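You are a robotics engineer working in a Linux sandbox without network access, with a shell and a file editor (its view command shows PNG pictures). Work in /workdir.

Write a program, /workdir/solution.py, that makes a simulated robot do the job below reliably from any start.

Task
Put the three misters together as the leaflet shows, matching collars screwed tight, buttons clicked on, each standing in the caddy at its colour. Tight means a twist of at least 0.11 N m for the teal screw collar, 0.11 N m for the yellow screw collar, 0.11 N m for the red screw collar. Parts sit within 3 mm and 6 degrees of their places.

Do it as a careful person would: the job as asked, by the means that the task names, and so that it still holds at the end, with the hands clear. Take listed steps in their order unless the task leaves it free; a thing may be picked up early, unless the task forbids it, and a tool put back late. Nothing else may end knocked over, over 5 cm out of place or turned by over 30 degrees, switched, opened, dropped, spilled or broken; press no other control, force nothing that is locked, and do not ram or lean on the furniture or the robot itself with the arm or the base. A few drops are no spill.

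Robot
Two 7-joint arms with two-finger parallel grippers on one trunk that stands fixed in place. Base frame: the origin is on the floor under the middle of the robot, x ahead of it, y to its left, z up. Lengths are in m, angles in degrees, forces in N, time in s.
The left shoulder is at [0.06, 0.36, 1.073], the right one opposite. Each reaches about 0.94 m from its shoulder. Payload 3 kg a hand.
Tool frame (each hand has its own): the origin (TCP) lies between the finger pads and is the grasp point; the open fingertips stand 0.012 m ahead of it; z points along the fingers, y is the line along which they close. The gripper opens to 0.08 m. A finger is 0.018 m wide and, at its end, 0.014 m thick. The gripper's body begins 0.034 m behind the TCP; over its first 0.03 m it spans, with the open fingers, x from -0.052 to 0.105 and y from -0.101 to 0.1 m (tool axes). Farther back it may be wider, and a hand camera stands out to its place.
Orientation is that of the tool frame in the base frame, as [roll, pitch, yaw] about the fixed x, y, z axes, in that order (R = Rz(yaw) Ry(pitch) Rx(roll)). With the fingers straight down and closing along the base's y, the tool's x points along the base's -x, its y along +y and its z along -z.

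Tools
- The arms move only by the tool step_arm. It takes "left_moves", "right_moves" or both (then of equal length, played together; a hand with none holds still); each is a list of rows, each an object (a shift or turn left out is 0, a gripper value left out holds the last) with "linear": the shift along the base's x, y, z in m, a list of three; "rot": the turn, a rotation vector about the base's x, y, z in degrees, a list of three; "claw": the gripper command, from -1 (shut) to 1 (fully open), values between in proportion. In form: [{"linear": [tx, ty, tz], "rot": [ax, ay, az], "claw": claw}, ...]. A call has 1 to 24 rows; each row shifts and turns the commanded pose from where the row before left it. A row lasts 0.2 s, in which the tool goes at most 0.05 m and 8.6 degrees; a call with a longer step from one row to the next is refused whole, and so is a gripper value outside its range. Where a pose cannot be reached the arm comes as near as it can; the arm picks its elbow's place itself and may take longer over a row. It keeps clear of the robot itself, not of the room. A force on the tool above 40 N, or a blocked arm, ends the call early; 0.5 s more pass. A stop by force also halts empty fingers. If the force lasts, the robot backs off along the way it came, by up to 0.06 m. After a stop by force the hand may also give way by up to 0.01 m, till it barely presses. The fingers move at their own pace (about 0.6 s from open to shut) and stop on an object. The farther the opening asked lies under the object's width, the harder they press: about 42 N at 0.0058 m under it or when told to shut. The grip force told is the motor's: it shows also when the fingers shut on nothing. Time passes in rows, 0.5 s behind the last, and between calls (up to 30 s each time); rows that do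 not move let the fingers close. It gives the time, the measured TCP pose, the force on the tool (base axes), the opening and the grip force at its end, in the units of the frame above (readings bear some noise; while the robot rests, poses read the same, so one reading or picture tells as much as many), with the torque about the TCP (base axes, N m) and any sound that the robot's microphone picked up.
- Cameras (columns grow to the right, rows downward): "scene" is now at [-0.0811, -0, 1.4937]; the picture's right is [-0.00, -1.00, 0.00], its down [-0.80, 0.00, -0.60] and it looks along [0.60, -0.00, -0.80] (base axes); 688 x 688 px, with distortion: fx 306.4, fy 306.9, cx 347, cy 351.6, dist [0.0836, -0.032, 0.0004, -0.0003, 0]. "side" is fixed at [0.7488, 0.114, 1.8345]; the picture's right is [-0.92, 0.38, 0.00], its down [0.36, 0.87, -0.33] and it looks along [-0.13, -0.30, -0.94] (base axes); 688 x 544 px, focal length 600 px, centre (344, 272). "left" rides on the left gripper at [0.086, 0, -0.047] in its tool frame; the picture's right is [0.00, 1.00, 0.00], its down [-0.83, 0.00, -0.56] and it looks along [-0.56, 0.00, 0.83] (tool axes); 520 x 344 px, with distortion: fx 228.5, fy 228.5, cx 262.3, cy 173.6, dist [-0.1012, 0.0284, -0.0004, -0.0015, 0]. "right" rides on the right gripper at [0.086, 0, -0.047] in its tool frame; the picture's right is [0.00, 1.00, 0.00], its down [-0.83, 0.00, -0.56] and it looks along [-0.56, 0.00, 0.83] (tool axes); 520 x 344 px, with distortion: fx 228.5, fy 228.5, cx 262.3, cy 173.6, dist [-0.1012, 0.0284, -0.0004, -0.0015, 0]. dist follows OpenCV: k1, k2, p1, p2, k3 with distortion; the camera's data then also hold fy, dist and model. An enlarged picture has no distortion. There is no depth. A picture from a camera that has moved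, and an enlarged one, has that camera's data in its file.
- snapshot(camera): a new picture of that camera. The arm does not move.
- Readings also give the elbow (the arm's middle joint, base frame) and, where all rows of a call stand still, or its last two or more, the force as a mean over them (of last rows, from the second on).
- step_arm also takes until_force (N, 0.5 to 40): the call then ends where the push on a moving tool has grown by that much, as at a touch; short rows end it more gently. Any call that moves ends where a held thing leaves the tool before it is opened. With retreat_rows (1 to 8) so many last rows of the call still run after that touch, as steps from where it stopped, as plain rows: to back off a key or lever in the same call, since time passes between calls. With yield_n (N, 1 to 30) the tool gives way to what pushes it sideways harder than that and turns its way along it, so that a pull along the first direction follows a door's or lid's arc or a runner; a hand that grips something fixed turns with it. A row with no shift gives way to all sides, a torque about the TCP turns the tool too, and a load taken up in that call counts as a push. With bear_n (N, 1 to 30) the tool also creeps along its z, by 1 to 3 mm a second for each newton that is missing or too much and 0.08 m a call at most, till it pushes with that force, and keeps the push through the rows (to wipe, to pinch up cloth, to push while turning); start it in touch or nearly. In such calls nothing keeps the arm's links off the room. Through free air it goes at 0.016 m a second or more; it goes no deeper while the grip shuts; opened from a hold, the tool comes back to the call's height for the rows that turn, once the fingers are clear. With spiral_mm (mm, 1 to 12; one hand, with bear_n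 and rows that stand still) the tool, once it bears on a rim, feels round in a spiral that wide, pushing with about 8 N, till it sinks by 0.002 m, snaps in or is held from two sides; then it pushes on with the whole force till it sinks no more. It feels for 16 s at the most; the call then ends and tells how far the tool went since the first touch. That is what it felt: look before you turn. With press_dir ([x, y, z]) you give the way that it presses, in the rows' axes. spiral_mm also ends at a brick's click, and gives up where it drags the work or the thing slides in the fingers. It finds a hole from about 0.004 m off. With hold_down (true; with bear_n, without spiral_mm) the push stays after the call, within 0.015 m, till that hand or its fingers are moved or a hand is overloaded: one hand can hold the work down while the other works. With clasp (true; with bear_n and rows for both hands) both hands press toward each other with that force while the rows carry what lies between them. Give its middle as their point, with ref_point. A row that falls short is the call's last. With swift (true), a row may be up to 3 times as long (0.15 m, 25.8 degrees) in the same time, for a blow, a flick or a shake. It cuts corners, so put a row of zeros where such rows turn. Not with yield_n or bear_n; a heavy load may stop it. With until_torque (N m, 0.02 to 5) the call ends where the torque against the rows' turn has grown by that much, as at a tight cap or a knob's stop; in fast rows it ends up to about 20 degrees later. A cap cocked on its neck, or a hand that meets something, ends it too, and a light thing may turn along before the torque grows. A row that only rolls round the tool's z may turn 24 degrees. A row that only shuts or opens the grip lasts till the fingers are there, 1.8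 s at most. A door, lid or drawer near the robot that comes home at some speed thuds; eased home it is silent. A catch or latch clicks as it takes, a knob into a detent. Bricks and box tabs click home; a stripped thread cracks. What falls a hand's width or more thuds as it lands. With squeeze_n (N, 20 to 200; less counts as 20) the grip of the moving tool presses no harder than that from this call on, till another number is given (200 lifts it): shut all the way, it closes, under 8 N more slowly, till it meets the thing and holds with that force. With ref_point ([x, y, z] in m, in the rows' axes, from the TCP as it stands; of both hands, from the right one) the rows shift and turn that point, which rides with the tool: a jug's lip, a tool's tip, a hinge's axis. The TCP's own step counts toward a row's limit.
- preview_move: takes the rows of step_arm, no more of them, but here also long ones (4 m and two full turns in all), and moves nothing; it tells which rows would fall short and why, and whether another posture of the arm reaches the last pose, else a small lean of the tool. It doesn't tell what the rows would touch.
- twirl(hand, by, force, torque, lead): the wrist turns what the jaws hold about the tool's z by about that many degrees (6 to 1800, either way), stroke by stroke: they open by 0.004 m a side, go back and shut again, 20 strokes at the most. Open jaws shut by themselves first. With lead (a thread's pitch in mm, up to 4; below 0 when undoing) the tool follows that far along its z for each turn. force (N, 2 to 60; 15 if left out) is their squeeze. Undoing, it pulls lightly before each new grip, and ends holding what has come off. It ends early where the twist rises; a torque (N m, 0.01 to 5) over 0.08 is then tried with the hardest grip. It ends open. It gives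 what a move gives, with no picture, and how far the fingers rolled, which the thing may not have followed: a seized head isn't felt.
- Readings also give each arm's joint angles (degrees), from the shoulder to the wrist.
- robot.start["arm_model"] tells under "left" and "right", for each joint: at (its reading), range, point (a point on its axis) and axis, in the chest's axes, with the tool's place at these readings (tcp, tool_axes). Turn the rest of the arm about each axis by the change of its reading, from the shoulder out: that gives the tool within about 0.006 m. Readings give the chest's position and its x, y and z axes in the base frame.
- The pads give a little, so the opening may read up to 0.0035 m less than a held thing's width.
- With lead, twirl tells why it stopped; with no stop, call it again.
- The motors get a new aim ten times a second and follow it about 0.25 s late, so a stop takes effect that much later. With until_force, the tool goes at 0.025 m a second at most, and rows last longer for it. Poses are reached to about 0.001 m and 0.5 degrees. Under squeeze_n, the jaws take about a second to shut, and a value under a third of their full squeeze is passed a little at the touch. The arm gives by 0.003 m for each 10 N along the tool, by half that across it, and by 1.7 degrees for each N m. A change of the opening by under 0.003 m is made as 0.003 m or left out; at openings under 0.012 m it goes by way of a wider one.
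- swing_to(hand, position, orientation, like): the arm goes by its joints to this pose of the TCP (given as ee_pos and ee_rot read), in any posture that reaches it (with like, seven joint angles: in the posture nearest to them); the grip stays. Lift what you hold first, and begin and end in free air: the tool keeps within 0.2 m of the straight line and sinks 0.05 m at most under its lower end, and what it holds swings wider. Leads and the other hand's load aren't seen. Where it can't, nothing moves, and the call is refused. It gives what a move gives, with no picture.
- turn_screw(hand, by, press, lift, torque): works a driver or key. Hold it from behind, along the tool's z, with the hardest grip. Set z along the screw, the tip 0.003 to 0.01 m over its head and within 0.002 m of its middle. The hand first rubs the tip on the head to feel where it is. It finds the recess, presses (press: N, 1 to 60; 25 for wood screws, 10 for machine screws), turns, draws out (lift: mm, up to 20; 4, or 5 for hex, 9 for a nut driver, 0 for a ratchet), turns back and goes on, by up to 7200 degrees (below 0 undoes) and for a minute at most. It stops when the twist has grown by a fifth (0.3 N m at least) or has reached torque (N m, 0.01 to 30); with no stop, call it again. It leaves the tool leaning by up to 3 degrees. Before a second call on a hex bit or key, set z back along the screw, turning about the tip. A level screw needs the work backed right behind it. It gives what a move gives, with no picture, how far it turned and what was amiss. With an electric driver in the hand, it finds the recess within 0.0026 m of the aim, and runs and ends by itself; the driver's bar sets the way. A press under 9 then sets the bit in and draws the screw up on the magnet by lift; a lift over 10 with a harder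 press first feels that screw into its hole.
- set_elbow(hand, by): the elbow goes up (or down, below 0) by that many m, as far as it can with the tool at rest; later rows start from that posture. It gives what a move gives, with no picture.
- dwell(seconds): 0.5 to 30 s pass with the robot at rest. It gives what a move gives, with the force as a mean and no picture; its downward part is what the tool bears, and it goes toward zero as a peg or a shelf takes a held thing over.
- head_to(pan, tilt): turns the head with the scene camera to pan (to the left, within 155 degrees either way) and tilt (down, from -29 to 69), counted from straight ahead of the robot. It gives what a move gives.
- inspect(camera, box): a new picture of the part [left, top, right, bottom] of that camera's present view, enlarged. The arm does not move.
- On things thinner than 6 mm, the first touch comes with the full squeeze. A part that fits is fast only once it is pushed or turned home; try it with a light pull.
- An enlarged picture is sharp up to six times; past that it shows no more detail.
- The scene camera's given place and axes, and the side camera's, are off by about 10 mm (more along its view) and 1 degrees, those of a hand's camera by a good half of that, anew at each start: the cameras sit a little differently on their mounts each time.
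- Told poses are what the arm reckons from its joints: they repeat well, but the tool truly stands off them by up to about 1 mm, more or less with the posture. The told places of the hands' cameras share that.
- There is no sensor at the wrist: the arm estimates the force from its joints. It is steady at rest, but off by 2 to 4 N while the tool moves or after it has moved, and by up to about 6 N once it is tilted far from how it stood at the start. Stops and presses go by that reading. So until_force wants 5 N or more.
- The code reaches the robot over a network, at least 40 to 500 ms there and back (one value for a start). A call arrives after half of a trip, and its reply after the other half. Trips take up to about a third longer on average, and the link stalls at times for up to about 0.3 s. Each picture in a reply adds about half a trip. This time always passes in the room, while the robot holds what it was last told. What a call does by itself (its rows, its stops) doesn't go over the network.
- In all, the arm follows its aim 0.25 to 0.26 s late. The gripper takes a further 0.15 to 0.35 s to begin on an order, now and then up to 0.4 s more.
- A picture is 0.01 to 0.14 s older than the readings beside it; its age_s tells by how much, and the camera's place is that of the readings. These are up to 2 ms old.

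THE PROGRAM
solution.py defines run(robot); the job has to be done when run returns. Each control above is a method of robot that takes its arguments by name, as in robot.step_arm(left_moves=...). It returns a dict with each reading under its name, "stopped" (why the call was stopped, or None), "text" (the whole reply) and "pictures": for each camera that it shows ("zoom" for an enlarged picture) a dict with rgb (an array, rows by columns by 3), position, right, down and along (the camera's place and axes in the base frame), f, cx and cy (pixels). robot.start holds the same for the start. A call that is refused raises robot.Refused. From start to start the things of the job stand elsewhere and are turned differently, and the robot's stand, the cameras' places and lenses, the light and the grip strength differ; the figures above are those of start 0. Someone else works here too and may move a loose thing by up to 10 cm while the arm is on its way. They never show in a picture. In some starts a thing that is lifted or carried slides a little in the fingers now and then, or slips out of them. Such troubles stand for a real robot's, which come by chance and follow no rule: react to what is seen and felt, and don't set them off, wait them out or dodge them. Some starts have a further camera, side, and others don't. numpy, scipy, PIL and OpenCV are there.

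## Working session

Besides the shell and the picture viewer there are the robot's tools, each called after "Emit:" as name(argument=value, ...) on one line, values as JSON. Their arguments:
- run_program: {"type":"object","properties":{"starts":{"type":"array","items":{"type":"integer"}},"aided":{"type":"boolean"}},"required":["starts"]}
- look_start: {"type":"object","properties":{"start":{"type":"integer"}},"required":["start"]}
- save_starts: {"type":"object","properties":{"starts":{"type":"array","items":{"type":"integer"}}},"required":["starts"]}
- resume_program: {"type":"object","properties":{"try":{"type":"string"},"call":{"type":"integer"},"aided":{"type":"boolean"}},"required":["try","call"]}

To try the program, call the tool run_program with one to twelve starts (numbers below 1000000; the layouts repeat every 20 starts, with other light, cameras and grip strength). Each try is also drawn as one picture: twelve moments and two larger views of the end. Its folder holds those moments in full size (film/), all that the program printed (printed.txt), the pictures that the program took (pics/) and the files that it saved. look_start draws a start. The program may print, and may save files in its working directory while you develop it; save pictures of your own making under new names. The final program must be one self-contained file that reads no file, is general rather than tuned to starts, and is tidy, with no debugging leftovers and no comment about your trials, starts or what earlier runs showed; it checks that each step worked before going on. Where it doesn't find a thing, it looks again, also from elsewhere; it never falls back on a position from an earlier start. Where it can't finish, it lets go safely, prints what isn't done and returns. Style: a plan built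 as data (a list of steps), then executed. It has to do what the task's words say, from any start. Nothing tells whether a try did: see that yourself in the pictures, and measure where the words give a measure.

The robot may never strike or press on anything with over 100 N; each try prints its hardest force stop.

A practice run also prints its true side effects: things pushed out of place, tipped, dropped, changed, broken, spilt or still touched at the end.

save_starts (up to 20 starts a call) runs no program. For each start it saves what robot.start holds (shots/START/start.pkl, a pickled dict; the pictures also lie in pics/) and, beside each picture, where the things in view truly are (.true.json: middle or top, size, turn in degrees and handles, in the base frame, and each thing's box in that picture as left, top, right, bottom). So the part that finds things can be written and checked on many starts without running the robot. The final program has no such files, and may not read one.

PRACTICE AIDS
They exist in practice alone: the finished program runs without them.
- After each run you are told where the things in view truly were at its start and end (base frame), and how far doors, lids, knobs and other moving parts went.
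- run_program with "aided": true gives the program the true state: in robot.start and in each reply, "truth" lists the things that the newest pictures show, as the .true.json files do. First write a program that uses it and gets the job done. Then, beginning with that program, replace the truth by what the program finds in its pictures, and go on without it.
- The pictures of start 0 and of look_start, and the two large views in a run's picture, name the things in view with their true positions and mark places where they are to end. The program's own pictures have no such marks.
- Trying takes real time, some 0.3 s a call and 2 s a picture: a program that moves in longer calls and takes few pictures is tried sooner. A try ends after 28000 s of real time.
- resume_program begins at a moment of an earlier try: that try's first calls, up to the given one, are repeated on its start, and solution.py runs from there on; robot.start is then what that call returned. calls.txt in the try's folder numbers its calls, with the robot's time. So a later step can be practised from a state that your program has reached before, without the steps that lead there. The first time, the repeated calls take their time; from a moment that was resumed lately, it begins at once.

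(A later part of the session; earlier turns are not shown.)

```bash
cd /workdir; cat src/h_job.py
```

```text
# ---------------------------------------------------------------------------- moving about

class Hands:
    """Both arms at the bench: choosing grips, finding ways, looking, picking up and putting down."""

    def __init__(self, robot):
        self.link, self.bench = Link(robot), Bench()
        self.arms = [Arm(self.link, "right"), Arm(self.link, "left")]
        self.chance, self.variety = np.random.default_rng(0), 0.0
        self.views = []

    def other(self, arm):
        return self.arms[arm is self.arms[0]]

    def room(self, arm, tcps, axes, opening, skip):
        """The least room round the hand and the wrist in each of these poses."""
        own, slack = hand_points(opening)
        blocks = self.bench.blocks(skip)
        return np.minimum(least_gap(tcps[:, None] + own @ axes.transpose(0, 2, 1), slack, blocks),
                          least_gap(arm.wrists(tcps, axes)[:, None], 0.07, blocks))

    def awkwardness(self, arm, kind, poses, rise, skip):
        """How cramped, stretched and tilted the hand is in each of these grips; inf where it cannot be."""
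        tcps, axes = stacked(poses)
        low, looking, high = (self.room(arm, tcps + z * UP, axes, kind.opening, skip) for z in (0, LOOK_RISE, 0.11))
        room = np.minimum(low, looking)
        stretch = np.maximum(arm.stretch(tcps, axes), arm.stretch(tcps + rise * UP, axes))
        cost = (10 * ramp(room, 8 * MM, 0.0) + 1.5 * ramp(np.minimum(looking, high), 0.03, 0.0)
                + 5 * ramp(stretch, 0.675, FULL_STRETCH) ** 2 + np.abs([pose.tilt for pose in poses]) / 20
                + self.variety * self.chance.random(len(poses)))
        return np.where((room > 1.5 * MM) & (stretch < FULL_STRETCH), cost, np.inf)

    def costs(self, arm, kind, foot, rise, tilts, skip):
        """The costs of the grips of a part at foot, by tilt and heading. The camera is to see the part."""
        headings = arm.headings(foot)
        poses = [kind.grip(foot, heading, tilt) for tilt in tilts for heading in headings]
        tcps, axes = stacked(poses)
        middle = foot + max(kind.shape.height - 0.03, 0.004) * UP
        eyes = tcps + LOOK_RISE * UP + axes @ arm.camera.mount()[0]
        sight = middle + np.linspace(0.12, 1, 12)[:, None] * (eyes - middle)[:, None]
        hidden = ramp(least_gap(sight, 0.0, self.bench.blocks(skip)), 0.016, 0.0)
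        cost = self.awkwardness(arm, kind, poses, rise, skip) + 3 * hidden
        return cost.reshape(len(tilts), -1) + np.abs(np.linspace(-0.5, 0.5, len(headings)))

    def seat_costs(self, arm, kind, colour, tilts):
        """The costs of putting a part into its mister. A collar also wants room to turn."""
        foot = at_height(self.bench.axis(colour), COLLAR_HOME if kind is COLLARS else kind.seat)
        skip = self.bench.mister(colour) + [self.bench.part(kind, colour)]
        cost = self.costs(arm, kind, foot, kind.over - foot[2], tilts, skip)
        return cost + 4 * (1 - free_turn(cost) / 300) if kind is COLLARS else cost

    def choose(self, part, tilts, onward):
        """The best arm and grip for a part, given the costs onward(arm) of putting it down."""
        best = (np.inf, None, None)
        for arm in self.arms:
            rise = max(LOOK_RISE, part.kind.rise)
            cost = self.costs(arm, part.kind, part.foot, rise, tilts, [part, *self.bench.around(part.foot)])
            cost = cost + onward(arm).min(1, keepdims=True) + 0.5 * (apart(arm.tcp, arm.rest.tcp) < 0.02)
            i, j = np.unravel_index(cost.argmin(), cost.shape)
            if cost[i, j] < best[0]:
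                best = (cost[i, j], arm, part.kind.grip(part.foot, arm.headings(part.foot)[j], tilts[i]))
        return best

    def travel(self, arm, goal):
        """Go to goal: up, across at the lowest height that clears everything, and down."""
        arm.raise_elbow()
        start = arm.pose
        if apart(start.tcp, goal.tcp) < 0.01 and np.linalg.norm(turn_between(start.axes, goal.axes)) < 5:
            return arm.move(goal)
        ends = [self.way_out(arm, end) for end in (start, goal)]
        vias = [[]]
        for middle in np.outer((0.5, 0.4), at_height(start.tcp + goal.tcp, 0.0)):
            limits = np.sort(arm.headings(middle))[[0, -1]]
            vias.append([Pose(middle, np.clip(end.heading, *limits), end.tilt) for end in ends])
        most, best = 0.008, None
        for z, via in itertools.product(np.arange(min(start.tcp[2], goal.tcp[2]), 1.24, 0.015), vias):
            corners = [start, ends[0], *(pose.above(z) for pose in (ends[0], *via, ends[1])), ends[1], goal]
            room = self.room_along(arm, corners)
            if room > most + 1 * MM:
                most, best = room, corners
            if room > 0.018:
                break
        if best is None:
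            raise Trouble(f"the {arm.side} arm has no clear way to {np.round(goal.tcp, 3)}")
        for pose in best[1:]:
            arm.move(pose, 0.025 if arm.hold else 0.04)

    def way_out(self, arm, end):
        """This pose, or one beside it, from which the hand is free to rise."""
        most, best = -np.inf, end
        for size, way in [(0, 0), *itertools.product((0.03, 0.06, 0.09), range(0, 360, 45))]:
            pose = end.shifted(size * level(way))
            room = self.room_along(arm, [end, pose, pose.above(TABLE + 0.22)])
            if room > most + 2 * MM:
                most, best = room, pose
            if room > 0.018:
                break
        return best

    def room_along(self, arm, corners):
        """The least room for hand and load on this way. Near its ends less is asked for."""
        tcps, axes = stacked([pose for a, b in itertools.pairwise(corners) for pose in a.towards(b, 0.015, 8)])
        to_end = np.minimum(*(np.linalg.norm(tcps - end.tcp, axis=1) for end in (corners[0], corners[-1])))
        if arm.stretch(tcps, axes)[to_end > 1 * MM].max(initial=0) > FULL_STRETCH + 3 * MM:
            return -np.inf
        skip = [arm.hold.part] if arm.hold else []
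        room = self.room(arm, tcps, axes, arm.opening, skip)
        if arm.hold:
            load = tcps[:, None] + arm.hold.points[::4] @ axes.transpose(0, 2, 1)
            room = np.minimum(room, least_gap(load, 6 * MM, self.bench.blocks(skip)))
        return (room + 0.016 * ramp(to_end, 0.06, 0.0)).min()

    def park(self, arm):
        self.travel(arm, arm.rest)
        with suppress(Trouble):
            arm.straighten()

    # ---- looking

    def sweep(self, arm, points=None):
        """Pictures from all round, of the work area or of these points, a little different each time."""
        self.park(self.other(arm))
        arm.open(0.08)
        views = []
        for *tcp, heading, tilt in SURVEY[arm.side]:
            heading += 4 * self.variety * self.chance.uniform(-1, 1)
            with suppress(Trouble):
                self.travel(arm, Pose(np.array(tcp), heading, tilt))
                views.append(arm.look(points, 0.03))
        if len(views) < 3:
            raise Trouble(f"the {arm.side} hand cannot get to look at the table")
        return views

    def calibrate(self, arm, views):
        """Correct this arm's camera on the caddy, first from afar and then from near."""
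        bench = self.bench
        arm.camera.white = measure_white(views)
        first = not self.other(arm).camera
        if first:
            bench.find_caddy(views)
            bench.find_tall_things(views)
        else:
            calibrate(views, [bench.caddy], 0.018)
        span = at_height(bench.caddy.middle - arm.shoulder, 0.0)
        tcp = at_height(arm.shoulder + unit(span) * min(np.linalg.norm(span), 0.74), TABLE + 0.165)
        near = []
        for roll in (60, -40, -140):
            pose = Pose(tcp, bearing(span) + arm.sign * roll)
            if self.room(arm, *stacked([pose]), arm.opening, ())[0] > 0.01:
                self.travel(arm, pose)
                near.append(arm.look(bench.caddy.points))
        if calibrate(views + near, [bench.caddy], 0.003)[1] < GOOD_FIT:
            raise Trouble(f"the {arm.side} camera's pictures do not agree on the caddy")
        arm.camera.calibrated = True
        if first:
            bench.find_tall_things(views)

    def survey(self):
        views = []
        for arm in self.arms:
            own = self.sweep(arm)
            if not arm.camera.calibrated:
                self.calibrate(arm, own)
            views += own
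        self.bench.read(views)
        self.views = views

    def view_of(self, arm, points, skip, margin=0.01):
        view = arm.look(points, margin)
        self.bench.hide_in_front(view, points.reshape(-1, 3).mean(0), skip)
        if arm.hold:
            view.cover(arm.tcp + arm.hold.points @ arm.axes.T)
        return view

    def sight(self, arm, part):
        """Measure where a part is, from near."""
        shape = part.kind.shape
        view = self.view_of(arm, part.foot + shape.rings(), [part])
        foot, share = fit_upright(view, shape, part.foot, 0.009)
        painted = part.kind is PUMPS or paint_share(view, shape, foot, np.eye(3), part.surface) > 0.25
        if share < (FAIR_FIT if part.fitted else GOOD_FIT) or not painted:
            part.lose(part.foot)
            raise Trouble(f"{part} is not where it was seen")
        part.foot = part.last_seen = at_height(foot, part.foot[2])

    def examine(self, part):
        """Search the last survey for a part that is astray, and measure from several sides how it lies."""
        part.lose(part.last_seen)
        shape, best = part.kind.whole, (GOOD_FIT, None, UP)
        for middle, axes in self.bench.guesses(self.views, part, self.chance):
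            arm = min(self.arms, key=lambda arm: apart(np.mean(SURVEY[arm.side], 0), middle))
            views = self.sweep(arm, middle + 0.6 * shape.length * np.vstack([np.eye(3), -np.eye(3)]))
            fit = fit_fallen(views, shape, part.surface, middle, axes, self.bench.blocks())
            best = max(best, fit, key=lambda fit: fit[0])
            if best[0] > SURE_FIT:
                break
        _, part.foot, part.axis = best
        if part.foot is None:
            raise Trouble(f"{part} is not to be seen")
        part.last_seen = part.foot

    # ---- picking up and putting down

    def pick(self, arm, part, grip):
        if arm is None:
            raise Trouble(f"no hand has room to take {part}")
        self.park(self.other(arm))
        kind = part.kind
        arm.open(kind.opening)
        self.travel(arm, grip.shifted(LOOK_RISE * UP))
        self.sight(arm, part)
        self.close_on(arm, part, kind.grip(part.foot, grip.heading, grip.tilt))
        part.fitted = False
        self.lift(arm, part.foot[2] + kind.rise)

    def close_on(self, arm, part, grip, lean=0.0):
        """Sink onto a part and grip it. It leans by so many degrees along the hand's heading."""
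        if self.room(arm, *stacked([grip]), arm.opening, [part, *self.bench.around(part.foot)])[0] < 0.5 * MM:
            raise Trouble(f"there is no room to grip {part}")
        arm.settle(grip.above(arm.tcp[2]))
        if arm.touch(grip.tcp[2]) and arm.tcp[2] > grip.tcp[2] + 2.5 * MM:
            raise Trouble(f"the hand met something over {part}")
        arm.settle(Pose(at_height(grip.tcp, arm.tcp[2]), grip.heading, grip.tilt))
        arm.shut(part.width)
        tilt = wrap(arm.pose.tilt + lean)
        arm.hold = Hold(part, attitude(0, tilt) @ arm.axes.T @ (part.foot - arm.tcp) * (1, 0, 1), tilt)

    @staticmethod
    def foot_in(arm):
        return arm.tcp + arm.axes @ arm.hold.point

    def lift(self, arm, height):
        """Raise what is held till its foot is at this height."""
        arm.move(arm.pose.shifted((height - self.foot_in(arm)[2]) * UP), 0.015)

    @staticmethod
    def inspect_hold(arm):
        hold = arm.hold
        if not arm.grips(hold.part.width):
            raise Trouble(f"{hold.part} has left the hand")
        if hold.refit(arm.look(arm.tcp + hold.points @ arm.axes.T)) < 0.3:
            raise Trouble(f"{hold.part} does not sit in the fingers as it should")

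    def lower(self, arm, heading, stops):
        """Lower what is held, with its foot through these places. True if it rests at the last."""
        hold = arm.hold
        deepest = max(hold.kind.play, 4 * MM)
        for foot in stops:
            last = foot is stops[-1]
            goal = hold.pose(foot, heading)
            arm.settle(Pose(at_height(goal.tcp, arm.tcp[2]), heading, hold.tilt), hold.point)
            if arm.touch(goal.tcp[2] - (deepest + 1 * MM) * last):
                break
        if not arm.grips(hold.part.width):
            raise Trouble(f"{hold.part} has left the hand")
        return -deepest < self.foot_in(arm)[2] - stops[-1][2] < hold.kind.play

    @staticmethod
    def release(arm, foot, fitted=False):
        """Let go of what is held, whose foot now rests at this place, and rise."""
        part, arm.hold = arm.hold.part, None
        part.foot, part.fitted, part.last_seen = foot, fitted, foot
        arm.open(part.kind.opening)
        arm.move(arm.pose.shifted(LOOK_RISE * UP), 0.015)

    @staticmethod
    def best_heading(arm, foot, costs):
        headings = arm.headings(foot)
        cost = costs[0] + np.abs(headings - arm.pose.heading) / 500
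        if not np.isfinite(cost.min()):
            raise Trouble(f"the {arm.side} hand has no room at {np.round(foot, 3)}")
        return headings[cost.argmin()]

    def put_down(self, arm, foot):
        """Stand what is held on a free place."""
        hold, rise = arm.hold, arm.hold.kind.rise
        costs = self.costs(arm, hold.kind, foot, rise, [hold.tilt], [hold.part, *self.bench.around(foot)])
        heading = self.best_heading(arm, foot, costs)
        self.travel(arm, hold.pose(foot + rise * UP, heading))
        self.inspect_hold(arm)
        if not self.lower(arm, heading, [foot + rise / 3 * UP, foot]):
            raise Trouble(f"{hold.part} met something on the way down")
        self.release(arm, foot)

    def set_free(self, arm):
        """Sink as far as the hand has room or till what it holds rests on something, open and rise."""
        part, pose, arm.hold = arm.hold.part, arm.pose, None
        part.lose(arm.tcp)
        if arm.grips(None):
            depths = np.arange(0, pose.tcp[2] - TABLE, 1 * MM)
            room = self.room(arm, *stacked([pose.shifted(-depth * UP) for depth in depths]), arm.opening, ())
            arm.touch(pose.tcp[2] - depths[max(np.argmax(room < 2 * MM) - 1, 0)])
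        arm.open(max(part.kind.opening, arm.opening + 0.012))
        arm.move(arm.pose.above(min(arm.tcp[2] + 0.06, TABLE + 0.2)), 0.015)

    # ---- standing up what has fallen

    @staticmethod
    def crosswise(arm, part, kind, skew):
        """Grips across the axis of a fallen part: the pose, the part's lean along its heading, a cost."""
        headings, points = arm.headings(part.foot), part.points
        ways = [(bearing(part.axis) + skew + 180 * k, part.lean * (-1) ** k, ALL_TILTS[1:]) for k in range(-3, 4)]
        if abs(part.lean - 90) > 82:
            ways = [(heading, 180.0 * (part.lean > 90), ALL_TILTS[1::2]) for heading in headings if kind is part.kind]
        shifts = np.array([0, -5, 5] if kind.whole.length < 0.03 else [0]) * MM
        for heading, lean, tilts in ways:
            for tilt in tilts - lean % 5 if headings.min() <= heading <= headings.max() else ():
                tcp = part.foot + (kind.tips + finger_drop(min(abs(wrap(tilt + lean)), 90))) * part.axis
                if ((points - tcp) @ attitude(heading, tilt))[:, 2].min() < -0.032:
                    continue
                heights = max(TABLE + finger_drop(tilt) - tcp[2], -1.2 * MM) + np.array([1.2, 2.7, 6]) * MM
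                for height, shift in itertools.product(heights, shifts):
                    if height * abs(level(lean)[1]) < finger_drop(tilt) - 1 * MM:
                        yield (Pose(tcp + height * UP + shift * level(heading), heading, tilt), lean,
                               300 * height + 800 * abs(shift) + abs(skew) / 8)

    def rescues(self, arm, part):
        """Good ways for this arm to take up a fallen part.

        At best it then goes upright onto a free place, or a pump, which cannot stand, into its
        bottle. Else it is laid down where it is easier to take.
        """
        bench, usual = self.bench, part.kind
        foot = at_height(bench.axis(part.colour), usual.seat) if usual is PUMPS else bench.free_spot(arm, part)
        leaving = self.costs(arm, usual, foot, usual.rise, ALL_TILTS, [part, *bench.around(foot)])
        for kind, skew in [(usual, 0), *usual.other_grips()]:
            grips = list(self.crosswise(arm, part, kind, skew))
            if not grips:
                continue
            poses, leans, extra = zip(*grips)
            taking = self.awkwardness(arm, kind, poses, 0.08, [part, *bench.around(part.foot)]) + extra
            taking += (kind is not usual) * (1 + 50 * abs(kind.tips - usual.tips))
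            upright = np.add([pose.tilt for pose in poses], leans)
            amiss = np.array([lying_tilt(tilt)[0] for tilt in upright])
            cost = taking + 0.1 * amiss + LAYING_DOWN * (1 + (amiss > 0.65 * (90 - usual.whole.tipping)))
            i = cost.argmin()
            yield Rescue(cost[i], arm, kind.opening, poses[i], leans[i], None)
            slant = np.abs(wrap(upright[:, None] - ALL_TILTS))
            cost = taking[:, None] + leaving.min(1) + 20 * usual.whole.length * slant
            cost[np.hypot(slant, skew) > 0.75 * usual.whole.tipping] = np.inf
            if usual is PUMPS and (kind.tips < -0.03 or not bench.mister(part.colour)):
                continue
            i, j = np.unravel_index(cost.argmin(), cost.shape)
            end = Pose(foot, arm.headings(foot)[leaving[j].argmin()], ALL_TILTS[j])
            yield Rescue(cost[i, j], arm, kind.opening, poses[i], leans[i], end)

    def lying_pose(self, arm):
        """Where to lay down what is held, with room to take it again."""
        hold = arm.hold
        spot, (_, tilt, side) = self.bench.free_spot(arm, hold.part), lying_tilt(hold.tilt)

        def cost(end):
            way = end.heading + 90 * (1 - side)
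            top = spot + 0.025 * UP + 0.4 * hold.kind.whole.length * level(way)
            limits = np.sort(arm.headings(top))[[1, -2]]
            again = [Pose(top, way + 180 * k, 25 if k % 2 else -45) for k in range(-3, 4)
                     if limits[0] < way + 180 * k < limits[1]]
            later = np.minimum(self.awkwardness(arm, hold.kind, again, 0.08, [hold.part]), 16)
            return later.min() + 0.2 * later.mean() - 1000 * min(self.room_along(arm, [end.shifted(0.1 * UP), end]), 0.03)

        return min((hold.over(spot + 0.015 * UP, heading, tilt) for heading in arm.headings(spot)), key=cost)

    def best_rescue(self, part):
        return min((way for arm in self.arms for way in self.rescues(arm, part)), key=lambda way: way.cost)

    def stand_up(self, part):
        way = self.best_rescue(part)
        if not np.isfinite(way.cost):
            raise Trouble(f"no hand has room to take {part} where it has fallen")
        arm, end = way.arm, way.end
        self.park(self.other(arm))
        arm.open(way.opening)
        self.travel(arm, way.grip.shifted(LOOK_RISE * UP))
        self.close_on(arm, part, way.grip, way.lean)
        arm.move(arm.pose.shifted(part.kind.rise * (part.axis if part.lean < 45 else UP)), 0.015)
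        if end is None:
            self.travel(arm, self.lying_pose(arm))
        elif part.kind is PUMPS:
            over = at_height(end.tcp, PUMPS.over)
            self.travel(arm, arm.hold.pose(over, end.heading))
            self.inspect_hold(arm)
            arm.settle(arm.hold.pose(over, end.heading), arm.hold.point)
        else:
            self.travel(arm, arm.hold.over(end.tcp + 0.03 * UP, end.heading, end.tilt))
        self.set_free(arm)


@dataclass
class Rescue:
    """A way to take up a fallen part, which leans so much along the hand's heading.

    The end is where the part goes upright, with the hand's heading and tilt there, or None to lay it down.
    """
    cost: float
    arm: Arm
    opening: float
    grip: Pose
    lean: float
    end: Pose


def stacked(poses):
    """The places and the axes of these poses as two arrays."""
    angles = [(-pose.tilt, pose.heading) for pose in poses]
    axes = Rotation.from_euler("yz", angles, degrees=True).as_matrix() * (-1, 1, -1)
    return np.array([pose.tcp for pose in poses]), axes


def lying_tilt(upright):
    """How best to lay down a part that is upright at this tilt of the hand.

    Gives the degrees by which it will not be level, the hand's tilt, and 1 if the part's top
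    then points along the heading, else -1.
    """
    ways = []
    for side in (1, -1):
        wanted = wrap(upright - 90 * side)
        tilt = min(max(wanted, -50), 30)
        ways.append((abs(wanted - tilt), tilt, side))
    return min(ways)


def free_turn(costs):
    """For each grip, the degrees that the hand can turn clockwise from it."""
    free = np.zeros(costs.shape)
    for j in range(costs.shape[1] - 2, -1, -1):
        free[:, j] = np.where(costs[:, j + 1] < AWKWARD, free[:, j + 1] + 10, 0)
    return free
```

```bash
cd /workdir; cat src/i_job.py src/j_plan.py
```

```text
# ---------------------------------------------------------------------------- the job

class Job(Hands):
    """The steps of the leaflet."""

    def __init__(self, robot):
        super().__init__(robot)
        self.turned = dict.fromkeys(COLOURS, 0.0)

    def aside(self, part):
        """The best arm and grip for moving a part to a free place."""
        return self.choose(part, STEEP_TILTS, lambda arm: self.costs(
            arm, part.kind, self.bench.free_spot(arm, part), 0.03, STEEP_TILTS, [part]))

    def move_aside(self, part):
        _, arm, grip = self.aside(part)
        self.pick(arm, part, grip)
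        self.put_down(arm, self.bench.free_spot(arm, part))

    def clear_way(self, part, cost, enough):
        """Move aside the few things that keep the cost() of taking a part from being low enough.

        Misters are lifted out of the caddy only if there is no other way. True if anything was moved.
        """
        def without(things):
            with self.bench.supposing(dict.fromkeys(things)):
                return cost()

        if cost() < enough:
            return False
        things = [thing for thing in self.bench.movable(also_fitted=np.isinf(enough))
                  if thing is not part and apart(thing.foot, part.foot) < 0.2]
        least = without(things)
        if least >= enough:
            return False
        for thing in sorted(things, key=lambda thing: -apart(thing.foot, part.foot) - thing.fitted):
            fewer = [other for other in things if other is not thing]
            if without(fewer) < min(enough, least + 2 * AWKWARD):
                things = fewer
        self.bench.kept_clear.append(Block(part.foot, TABLE, 0.12))
        for thing in sorted(things, key=lambda thing: -thing.kind.whole.height):
            self.move_aside(thing)
        return True

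    def put_back(self, busy=None):
        """Stand the misters that were in the way back in the caddy."""
        for body in self.bench.displaced():
            if body.astray and body is not busy:
                self.recover(body)
        for body in self.bench.displaced():
            if body is not busy:
                self.stand_in_hole(self.take(body))

    def recover(self, part):
        """Find a part that is astray, and turn it till it is seen to stand upright."""
        cleared = False
        for _ in range(7):
            self.examine(part)
            if part.lean < 5:
                part.foot, part.axis = at_height(part.foot, max(part.foot[2], TABLE)), UP
                home = apart(part.foot, self.bench.axis(part.colour)) < 6 * MM
                if home or np.isfinite(min(self.straight(part, part.colour)[0], self.aside(part)[0])):
                    part.astray, part.fitted = False, home and part.kind is COLLARS
                    return
            if part.kind is PUMPS and not cleared:
                self.put_back()
            cleared = self.clear_way(part, lambda: self.best_rescue(part).cost, np.inf)
            if not cleared:
                self.stand_up(part)
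            self.survey()
        raise Trouble(f"{part} does not stand up")

    def bring_out(self, part, cost_as_it_is):
        """Move an awkwardly placed part to a free place, and before it what stands in the way."""
        worthwhile = cost_as_it_is - AWKWARD
        if worthwhile > AWKWARD:
            self.clear_way(part, lambda: self.aside(part)[0], worthwhile)
            if self.aside(part)[0] < worthwhile:
                self.move_aside(part)

    def make_room(self):
        """Bring out the small parts that the bottles would shut in once they are in the caddy."""
        for part in [part for part in self.bench.parts.values() if part.astray]:
            self.recover(part)
        for part in self.bench.loose(COLLARS, BUTTONS):
            with self.bench.supposing(self.bench.filled()):
                later = self.aside(part)[0]
            self.bring_out(part, later)

    def straight(self, part, colour):
        """The best arm and grip for taking a part straight to that mister."""
        return self.choose(part, TILTS, lambda arm: self.seat_costs(arm, part.kind, colour, TILTS))

    def take(self, part):
        _, arm, grip = self.straight(part, part.colour)
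        if arm is None and not part.fitted:
            part.lose(part.foot)
        self.pick(arm, part, grip)
        return arm

    def fetch(self, part):
        """Pick a part up so that it can go into its mister, by way of a free place if need be."""
        if part.astray or part.foot is None:
            self.recover(part)
        elif part.kind is BUTTONS:
            easiest = min(self.bench.loose(BUTTONS), key=lambda other: self.straight(other, part.colour)[0])
            part.foot, easiest.foot, easiest.last_seen = easiest.foot, part.foot, part.foot
        if part.kind is not PUMPS and not part.fitted:
            self.bring_out(part, self.straight(part, part.colour)[0])
        self.put_back(part)
        return self.take(part)

    def sight_hole(self, arm, colour):
        caddy = self.bench.caddy
        view = self.view_of(arm, caddy.points, [arm.hold.part])
        self.bench.hide(view, [part for c in COLOURS if c != colour for part in self.bench.mister(c)])
        numbers, share = align([view], Caddy.outline, Caddy.pose, caddy.numbers, (0.004, 0.004, 2), 0.005)
        if share < GOOD_FIT:
            raise Trouble("the caddy is not where it was seen")
        self.bench.move_caddy(numbers)
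        return caddy.hole(colour)

    def sight_mister(self, arm, colour, shapes):
        """Measure the places of these shapes, each given with its height, on a mister's axis."""
        feet = [at_height(self.bench.axis(colour), z) for _, z in shapes]
        points = np.vstack([foot + shape.rings() for (shape, _), foot in zip(shapes, feet)])
        view = self.view_of(arm, points, [arm.hold.part] if arm.hold else [], 0.006)
        fits = [fit_upright(view, shape, foot, 0.004) for (shape, _), foot in zip(shapes, feet)]
        if min(share for _, share in fits) < FAIR_FIT:
            raise Trouble(f"the {colour} mister does not look as it should")
        return [foot for foot, _ in fits]

    def aim(self, arm, colour):
        """Where the held part's axis has to be to go home."""
        kind = arm.hold.kind
        if kind in (BOTTLES, *BODIES):
            return self.sight_hole(arm, colour)
        shapes = {PUMPS: [(NECK, CADDY_FLOOR)], COLLARS: [(NECK, CADDY_FLOOR), (PUMP, PUMPS.seat)],
                  BUTTONS: [(CAPPED, COLLAR_HOME)]}[kind]
        return np.mean(self.sight_mister(arm, colour, shapes), 0)

    @staticmethod
    def shun(arm, point):
        """An extra cost on the headings near the present one, to see and try from another side."""
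        return 2.0 * (np.abs(arm.headings(point) - arm.pose.heading) < 50)

    def insert(self, arm, colour):
        """Lower what is held onto its seat in the mister. Returns the place of its foot."""
        hold, kind = arm.hold, arm.hold.kind
        for tried in range(3):
            axis = self.bench.axis(colour)
            costs = self.seat_costs(arm, kind, colour, [hold.tilt])
            heading = self.best_heading(arm, axis, costs + self.shun(arm, axis) * bool(tried))
            self.travel(arm, hold.pose(at_height(axis, kind.over), heading))
            self.inspect_hold(arm)
            try:
                axis = self.aim(arm, colour)
            except Trouble as trouble:
                why = trouble
                continue
            if self.lower(arm, heading, [at_height(axis, kind.near), at_height(axis, kind.seat)]):
                return at_height(axis, kind.seat)
            why = "it met something on the way"
            self.lift(arm, kind.over)
        raise Trouble(f"{hold.part} does not go home: {why}")

    def confirm(self, arm, part, shapes):
        """See, from other sides if need be, that a part is in its place; else it is lost."""
        colour, axis = part.colour, part.foot
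        for tried in range(3):
            with suppress(Trouble):
                if tried:
                    costs = self.seat_costs(arm, BUTTONS, colour, [0])
                    heading = self.best_heading(arm, axis, costs + self.shun(arm, axis))
                    self.travel(arm, BUTTONS.grip(at_height(axis, BUTTONS.over), heading, 0))
                return self.sight_mister(arm, colour, shapes)
        part.lose(axis)
        raise Trouble(f"{part} is not in its place")

    def stand_in_hole(self, arm):
        body = arm.hold.part
        self.release(arm, self.insert(arm, body.colour), fitted=True)
        body.foot = at_height(self.confirm(arm, body, [(body.kind.whole.shoulders, CADDY_FLOOR)])[0], CADDY_FLOOR)

    def stand_bottle(self, colour):
        self.stand_in_hole(self.fetch(self.bench.part(BOTTLES, colour)))
        self.bench.join(colour, BARE)

    def drop_in_pump(self, colour):
        """Put a pump in, and set it anew if it sits off the middle of the neck."""
        pump = self.bench.part(PUMPS, colour)
        for _ in range(3):
            arm = self.fetch(pump)
            self.release(arm, self.insert(arm, colour), fitted=True)
            neck, foot = self.confirm(arm, pump, [(NECK, CADDY_FLOOR), (PUMP, PUMPS.seat)])
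            pump.foot = at_height(foot, PUMPS.seat)
            if apart(neck, foot) < 1.6 * MM:
                break
        self.bench.join(colour, PUMPED)

    def stroke(self, arm, colour):
        """Press on the held collar and turn it clockwise as far as the hand can go."""
        axis, pose = self.foot_in(arm), arm.pose
        headings = arm.headings(axis)
        index = np.abs(headings - pose.heading).argmin()
        angle = free_turn(self.seat_costs(arm, COLLARS, colour, [pose.tilt]) - 4)[0, index]
        angle = min(angle, max(THREAD_TURN - self.turned[colour], 60))
        arm.bear(SCREW_PRESS, [{}] * 4)
        if angle:
            arm.bear(SCREW_PRESS, arm.roll(-angle, axis))
        self.turned[colour] += pose.heading - arm.pose.heading
        arm.bear(1, [{}] * 3)
        self.release(arm, self.foot_in(arm), fitted=True)

    def start_collar(self, colour):
        collar = self.bench.part(COLLARS, colour)
        if collar.foot is None:
            self.recover(collar)
        if collar.fitted:
            return
        arm = self.fetch(collar)
        self.turned[colour] = 0.0
        collar.foot, collar.fitted = self.insert(arm, colour), True
        self.stroke(arm, colour)

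    def sight_collar(self, arm, collar):
        """Measure a collar on its mister. It may not be as far down its thread as it was felt to be."""
        axis, best = self.bench.axis(collar.colour), (None, FAIR_FIT)
        view = self.view_of(arm, at_height(axis, collar.foot[2]) + CAPPED.rings(), [], 0.006)
        for z in (collar.foot[2], *np.arange(COLLAR_HOME, PUMPS.seat + 3 * MM, 2.4 * MM)):
            fit = fit_upright(view, capped(PUMPS.seat - z), at_height(axis, z), 0.004, 0.5 * MM)
            best = max(best, fit, key=lambda fit: fit[1])
            if best[1] > SURE_FIT:
                break
        collar.foot = best[0]
        if collar.foot is None:
            collar.lose(axis)
            raise Trouble(f"{collar} is not on its thread")

    def take_collar(self, colour):
        """Grip a collar on its mister, at the start of the longest turn that a hand can make."""
        collar = self.bench.part(COLLARS, colour)
        choices = []
        for arm in self.arms:
            cost = self.seat_costs(arm, COLLARS, colour, TILTS) + 0.5 * (apart(arm.tcp, arm.rest.tcp) < 0.02)
            i, j = np.unravel_index(cost.argmin(), cost.shape)
            choices.append((cost[i, j], arm, arm.headings(collar.foot)[j], TILTS[i]))
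        cost, arm, heading, tilt = min(choices, key=lambda choice: choice[0])
        if not np.isfinite(cost):
            raise Trouble(f"no hand has room at {collar}")
        self.park(self.other(arm))
        arm.open(COLLARS.opening)
        self.travel(arm, COLLARS.grip(collar.foot, heading, tilt).shifted(LOOK_RISE * UP))
        self.sight_collar(arm, collar)
        self.close_on(arm, collar, COLLARS.grip(collar.foot, heading, tilt))
        return arm

    def screw_down(self, colour):
        """Turn a collar stroke by stroke till it has run down its thread."""
        collar = self.bench.part(COLLARS, colour)
        self.start_collar(colour)
        for _ in range(20):
            self.stroke(self.take_collar(colour), colour)
            if self.turned[colour] > THREAD_TURN - 20 and collar.foot[2] < COLLAR_HOME + 2 * MM:
                return self.bench.join(colour, SCREWED)
        raise Trouble(f"{collar} does not run down its thread")

    def twist(self, arm):
        """Turn the collar against the bottle in the other hand till it is tight.

        The torque readings drift while the arms move but are steady at rest, so the twist
        is measured as the change in them when the other hand lets go of the bottle.
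        """
        def reading():
            return (arm.reading("ft_torque")[2] - helper.reading("ft_torque")[2]) / 2

        helper, start, proofs = self.other(arm), arm.pose, 0
        for _ in range(60):
            helper.shut(2 * BOTTLE.radius)
            if start.heading - arm.pose.heading > 75 or not arm.grips(COLLARS.width):
                arm.open(COLLARS.opening)
                arm.settle(Pose(arm.tcp, start.heading, start.tilt))
                arm.shut(COLLARS.width)
            stopped = arm.step([{"rot": [0, 0, -5]}]).get("stopped")
            if not arm.grips(COLLARS.width):
                continue
            if stopped:
                raise Trouble(f"the twist was stopped: {stopped}")
            held = reading()
            helper.open(2 * BOTTLE.radius + 0.008)
            proofs += held - reading() > TIGHT
            if proofs == 2:
                return
        raise Trouble("the collar turns without getting tight")

    def twist_in_both_hands(self, arm):
        """Hold the mister up, bring the other hand to its bottle, twist, and take that hand away."""
        helper, hold = self.other(arm), arm.hold
        meeting = hold.pose(np.array([0.55, 0.05 * arm.sign, TABLE + 0.245]), -30 * arm.sign)
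        self.travel(arm, meeting)
        self.inspect_hold(arm)
        arm.settle(hold.pose(self.foot_in(arm), meeting.heading))
        heading = 70 * arm.sign
        body = Pose(self.foot_in(arm) + 0.028 * UP - 0.003 * level(heading), heading, 90.0)
        way = [helper.rest, Pose(np.array([0.55, 0.35 * helper.sign, 1.15]), heading, 30.0),
               body.shifted(-0.15 * level(heading)), body.shifted(-0.04 * level(heading))]
        helper.open(0.08)
        passed = []
        try:
            for pose in way:
                helper.move(pose)
                passed.append(pose)
            helper.settle(body)
            self.twist(arm)
        finally:
            helper.open(0.08)
            for pose in passed[::-1]:
                helper.move(pose)

    def tighten(self, colour):
        """Lift the mister by its collar, twist it tight and stand it back."""
        arm = self.fetch(self.bench.part(SCREWED, colour))
        self.twist_in_both_hands(arm)
        self.stand_in_hole(arm)

    def click_button(self, colour):
        button = self.bench.part(BUTTONS, colour)
        arm = self.fetch(button)
        self.link.heard = ""
        foot = self.insert(arm, colour)
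        for force in (16, 26):
            if "snap" not in self.link.heard:
                arm.bear(force, [{}] * 6)
        arm.bear(1, [{}] * 3)
        if "snap" not in self.link.heard:
            self.lift(arm, BUTTONS.over)
            raise Trouble(f"{button} did not click")
        self.release(arm, foot, fitted=True)
        self.bench.join(colour, FINISHED)

    def put_away(self, arm):
        """Free a hand: a mister goes into its hole, a pump back to where it was, the rest onto the table."""
        part = arm.hold.part
        if part.fitted:
            self.release(arm, part.foot, fitted=True)
        elif part.kind in BODIES:
            self.release(arm, self.insert(arm, part.colour), fitted=True)
        else:
            self.put_down(arm, part.foot if part.kind is PUMPS else self.bench.free_spot(arm, part))

    def let_go(self):
        """Put away what the hands hold and raise them."""
        for arm in self.arms:
            for _ in range(2):
                with suppress(Exception):
                    if arm.hold and arm.grips(arm.hold.part.width) and not arm.hold.part.astray:
                        self.put_away(arm)
            with suppress(Trouble):
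                if arm.hold:
                    self.set_free(arm)
                arm.open(min(arm.opening + 0.008, 0.08))
                arm.move(arm.pose.above(TABLE + 0.16), 0.02)


# ---------------------------------------------------------------------------- the plan

@dataclass(frozen=True)
class Step:
    text: str
    action: object
    colour: str = None
    optional: bool = False


def for_each(*steps):
    return [Step(text.format(colour), action, colour) for colour in COLOURS for text, action in steps]


PLAN = [
    Step("find the caddy and the parts", Job.survey),
    Step("bring out small parts that would be shut in", Job.make_room, optional=True),
    *for_each(("stand the {} bottle in the caddy", Job.stand_bottle)),
    *for_each(("put a pump into the {} bottle", Job.drop_in_pump)),
    Step("look for the collars and buttons again", Job.survey, optional=True),
    *for_each(("start the {} collar on its thread", Job.start_collar),
              ("screw the {} collar down", Job.screw_down),
              ("twist the {} collar tight", Job.tighten)),
    *for_each(("click a button onto the {} mister", Job.click_button)),
    Step("leave no mister outside the caddy", Job.put_back),
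]


def attempt(job, step):
    """Do a step, looking round afresh after each failure. True if it worked."""
    for tried in range(ATTEMPTS):
        job.variety = 0.7 * tried
        try:
            if tried and step.action is not Job.survey:
                job.survey()
            step.action(job, *[step.colour] * bool(step.colour))
            return True
        except Exception as trouble:
            print(f"{step.text}: {trouble}")
            job.let_go()
    return False


def run(robot):
    job, undone = Job(robot), []
    for step in PLAN:
        blocked = any(earlier.colour in (step.colour, None) for earlier in undone)
        if (blocked or not attempt(job, step)) and not step.optional:
            undone.append(step)
    for arm in job.arms:
        with suppress(Trouble):
            job.park(arm)
    for step in undone:
        print(f"Not done: {step.text}")
    if not undone:
        print("All three misters are put together and stand in the caddy.")
```

```bash
cd /workdir; grep -nE "pick|read|button" runs/034_start209/log.txt | cut -c1-220 | tail -40; ls runs/034_start209; cat tmp/mock2.py | head -120
```

```text
235: 1124.9 == start the yellow collar on its thread
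236: 1124.9 pick the yellow mister's collar left -80 0
257: 1246.0 pick the yellow mister's body left -74 0
270: 1336.2 == start the red collar on its thread
271: 1336.2 pick the red mister's collar right 34 0
289: 1467.7 pick the red mister's body right 84 0
299: 1563.4 == click a button onto the teal mister
300: 1563.4 pick the teal mister's button right 72 0
301: 1570.4   #151 BUTTON 0.99 [ 551.  -109.5  800. ] shift [ 1.   0.5 -0. ] true spray button d [0.  0.5] z [0.8, 0.815] tilt 0
304: 1588.0   #152 hold button 1.00 [ -0.3   0.  -15.7] d [ 0.6 -0.2 -0. ] dtilt 1.0 z 952.4 true spray button d [ 0.3 -0.7] z [0.953, 0.968] tilt 0
308: 1605.5 == click a button onto the yellow mister
309: 1605.5 pick the yellow mister's button right 77 0
311: 1610.1   #154 BUTTON 0.94 [500.8 -81.5 800. ] shift [ 0.8  1.  -0. ] true spray button d [0.2 0.5] z [0.8, 0.815] tilt 0
314: 1628.3   #155 hold button 1.00 [ -0.   0. -15.] d [ 0.8 -0.2  0.1] dtilt 0.7 z 951.1 true spray button d [0.1 0.2] z [0.952, 0.967] tilt 0
318: 1648.3 == click a button onto the red mister
319: 1648.3 pick the red mister's button right 47 14
321: 1654.1   #157 BUTTON 0.98 [348.4  13.6 800. ] shift [ 0.9  1.1 -0. ] true spray button d [0.6 0.4] z [0.8, 0.815] tilt 0
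324: 1667.6 TEST DROP the red mister's button [426.7  41.4 967.9]
326:click a button onto the red mister: test drop
329: 1671.6 LOST the red mister's button [426.6  41.4 967.9] [0.0, 79.9]
330:        spray button [427.  41. 807.] [0.8, 0.815] 0
331:        spray button [567.  77. 931.] [0.923, 0.938] 0
332:        spray button [510.  46. 931.] [0.923, 0.938] 0
337: 1741.4 read caddy [566.4  78.   29.5] stand (array([0.4, 0.1, 0.8]), 42.0) leaflet (array([ 857.7, -436.9,  800. ]), np.float64(-48.0)) bare 992
338:         the red mister's button None 
339: 1741.4 LOST the red mister's button [426.6  41.4 967.9] [79.9, 79.9]
340:        spray button [427.  41. 807.] [0.8, 0.815] 0
341:        spray button [567.  77. 931.] [0.923, 0.938] 0
342:        spray button [510.  46. 931.] [0.923, 0.938] 0
344: 1774.0   #171-175 fallen 0.81 guess [426.8  41.7 808.3] mid [426.9  41.2 807.7] lean 1 bearing -92 ('spray button', [0.427, 0.041, 0.807], 0)
351:click a button onto the red mister: no hand has room to take the red mister's button where it has fallen
357: 1849.8 read caddy [566.4  78.   29.5] stand (array([0.4, 0.1, 0.8]), 42.0) leaflet (array([ 857.7, -436.9,  800. ]), np.float64(-48.0)) bare 993
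358:         the red mister's button [426.9  41.3 800.1] true spray button d [ 0.1 -0.3]
359: 1849.8 LOST the red mister's button [426.9  41.3 800.1] [79.9, 79.9]
360:        spray button [427.  41. 807.] [0.8, 0.815] 0
361:        spray button [567.  77. 931.] [0.923, 0.938] 0
362:        spray button [510.  46. 931.] [0.923, 0.938] 0
363: 1882.2   #189-193 fallen 0.84 guess [426.7  41.1 808.8] mid [427.3  41.5 808.6] lean 1 bearing 73 ('spray button', [0.427, 0.041, 0.807], 0)
370:click a button onto the red mister: no hand has room to take the red mister's button where it has fallen
374:Not done: click a button onto the red mister
calls.txt
film
film.png
log.pkl
log.txt
pics
printed.txt
solution.py
# feasibility of rescues for random lying parts, with the kinematic mock
import sys; sys.argv,ARGS=sys.argv[:1]+['-1'],sys.argv[1:]
src=open('tmp/mock.py').read().split('_init=Job.__init__')[0]; exec(src)
Arm.shut=lambda s,w:_shut(s,w or .02)
KN={'bottle':BOTTLES,'pump':PUMPS,'collar':COLLARS,'button':BUTTONS,'body':SCREWED}
from collections import Counter
N=Counter(); LANDED=[0,0]; _sf=Hands.set_free; out=[]
def sf(s,arm):
    part=arm.hold.part; sh=part.kind.whole; part.foot,part.axis=s.foot_in(arm),arm.axes@attitude(0,arm.hold.tilt).T@UP
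    if part.lean<max(sh.tipping,2): part.axis=UP; part.foot=at_height(part.foot,PUMPS.seat if part.kind is PUMPS else TABLE)
    elif part.lean>180-sh.tipping and sh.length<.03: part.axis=-UP; part.foot=at_height(part.foot,TABLE+sh.length)
    else:
        mid=part.foot+part.axis*sh.middle[2]; part.axis=turn((84 if part.kind is PUMPS else 90)*level(bearing(part.axis)+90))@UP; part.foot=mid-part.axis*sh.middle[2]; part.foot[2]+=TABLE-part.points[:,2].min()
    LANDED[:]=part.foot,part.axis; _sf(s,arm)
Hands.set_free=sf
def ex(s,part): part.lose(part.last_seen); part.foot,part.axis=LANDED
Hands.examine=ex
_su=Hands.stand_up
def su(s,part):
    w=s.best_rescue(part); out.append('%.0f%s@%.0f t%.0f%s'%(w.cost,w.arm.side[0],(w.grip.tcp-part.foot)@part.axis*1e3,w.grip.tilt,'→%.0f'%w.end.tilt if w.end else ' lay'))
    s.best_rescue=lambda p:w
    try: _su(s,part)
    finally: del s.best_rescue
Hands.stand_up=su
_ma=Job.move_aside
def ma(s,p): out.append('move '+p.colour+' '+p.kind.name); _ma(s,p)
Job.move_aside=ma
for s in [int(a) for a in ARGS[1:]]:
    rng=np.random.default_rng(s)
    for name in ARGS[0].split(','):
      for rep in range(2):
        cad,st,lf,feet,bare,cams,T=setup(s); t0=time.time()
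        kind=KN[name]; m=Mock(); j=Job(m); b=j.bench; b.caddy,b.stand,b.leaflet,(b.bare,b.elbow_room)=cad,st,lf,bare
        lp=[t for n in T if 'loop' in n for t in T[n]][0]['centre']; b.pail=Block(at_height(lp,TABLE)+[.057,.066,0],TABLE+.13,.093)
        for k,p in b.parts.items(): p.foot=feet[k[0].name,k[1]]
        for a in j.arms: a.camera=cams[a.side]; m.p[a.side]=a.rest.tcp.copy()
        j.link.state=m.read(); col=COLOURS[rng.integers(3)]; order=['bottle','pump','collar','body','button']
        part=b.part(kind,col); origin=part.foot if name!='body' else np.array([.55,0,.8])
        for (k,c),p in b.parts.items():
            if (order.index(k.name),COLOURS.index(c))<(order.index(name),COLOURS.index(col)) and not (name=='body' and k is COLLARS and COLOURS.index(c)>COLOURS.index(col)):
                p.foot,p.fitted=at_height(cad.hole(c),k.seat),True; b.join(c,{BOTTLES:BARE,PUMPS:PUMPED,COLLARS:SCREWED,BUTTONS:FINISHED}[k])
        part.lose(origin); sh=kind.whole
        while 1:
            mid=at_height(origin+rng.uniform()*(cad.hole(col)-origin)+rng.normal(0,.035,3),0); lean=rng.choice({'pump':[84,84,116],'collar':[90,180,0],'button':[90,180,0]}.get(name,[90]))
            part.axis=turn(lean*level(rng.uniform(0,360)))@UP; part.foot=mid-part.axis*sh.middle[2]; part.foot[2]+=TABLE-part.points[:,2].min()
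            pts=np.vstack([part.foot+z*part.axis+r*np.array([[1,0,0],[-1,0,0],[0,1,0],[0,-1,0]]) for r,z in sh.slices()])
            if min(bl.gap(pts,0).min() for bl in b.blocks([part]))>0.0005: break
        out.clear(); LANDED[:]=part.foot,part.axis; rel=turn([0,0,-cad.heading])@(mid-cad.middle); rs=turn([0,0,-st[1]])@(mid-st[0]); br=bearing(part.axis)-cad.heading
        try: j.fetch(part); res='ok'+'!'*len([p for p in b.displaced() if p is not part])
        except Trouble as e: res=str(e)[:32]
        N[name,res[:2]]+=1; print(s,name,lean,'caddy',(rel[:2]*1e3).astype(int),'%d'%wrap(br),'stand',(rs[:2]*1e3).astype(int),' | '.join(out),res,'%.0fs'%(time.time()-t0),flush=True)
print(sorted(N.items()))
```

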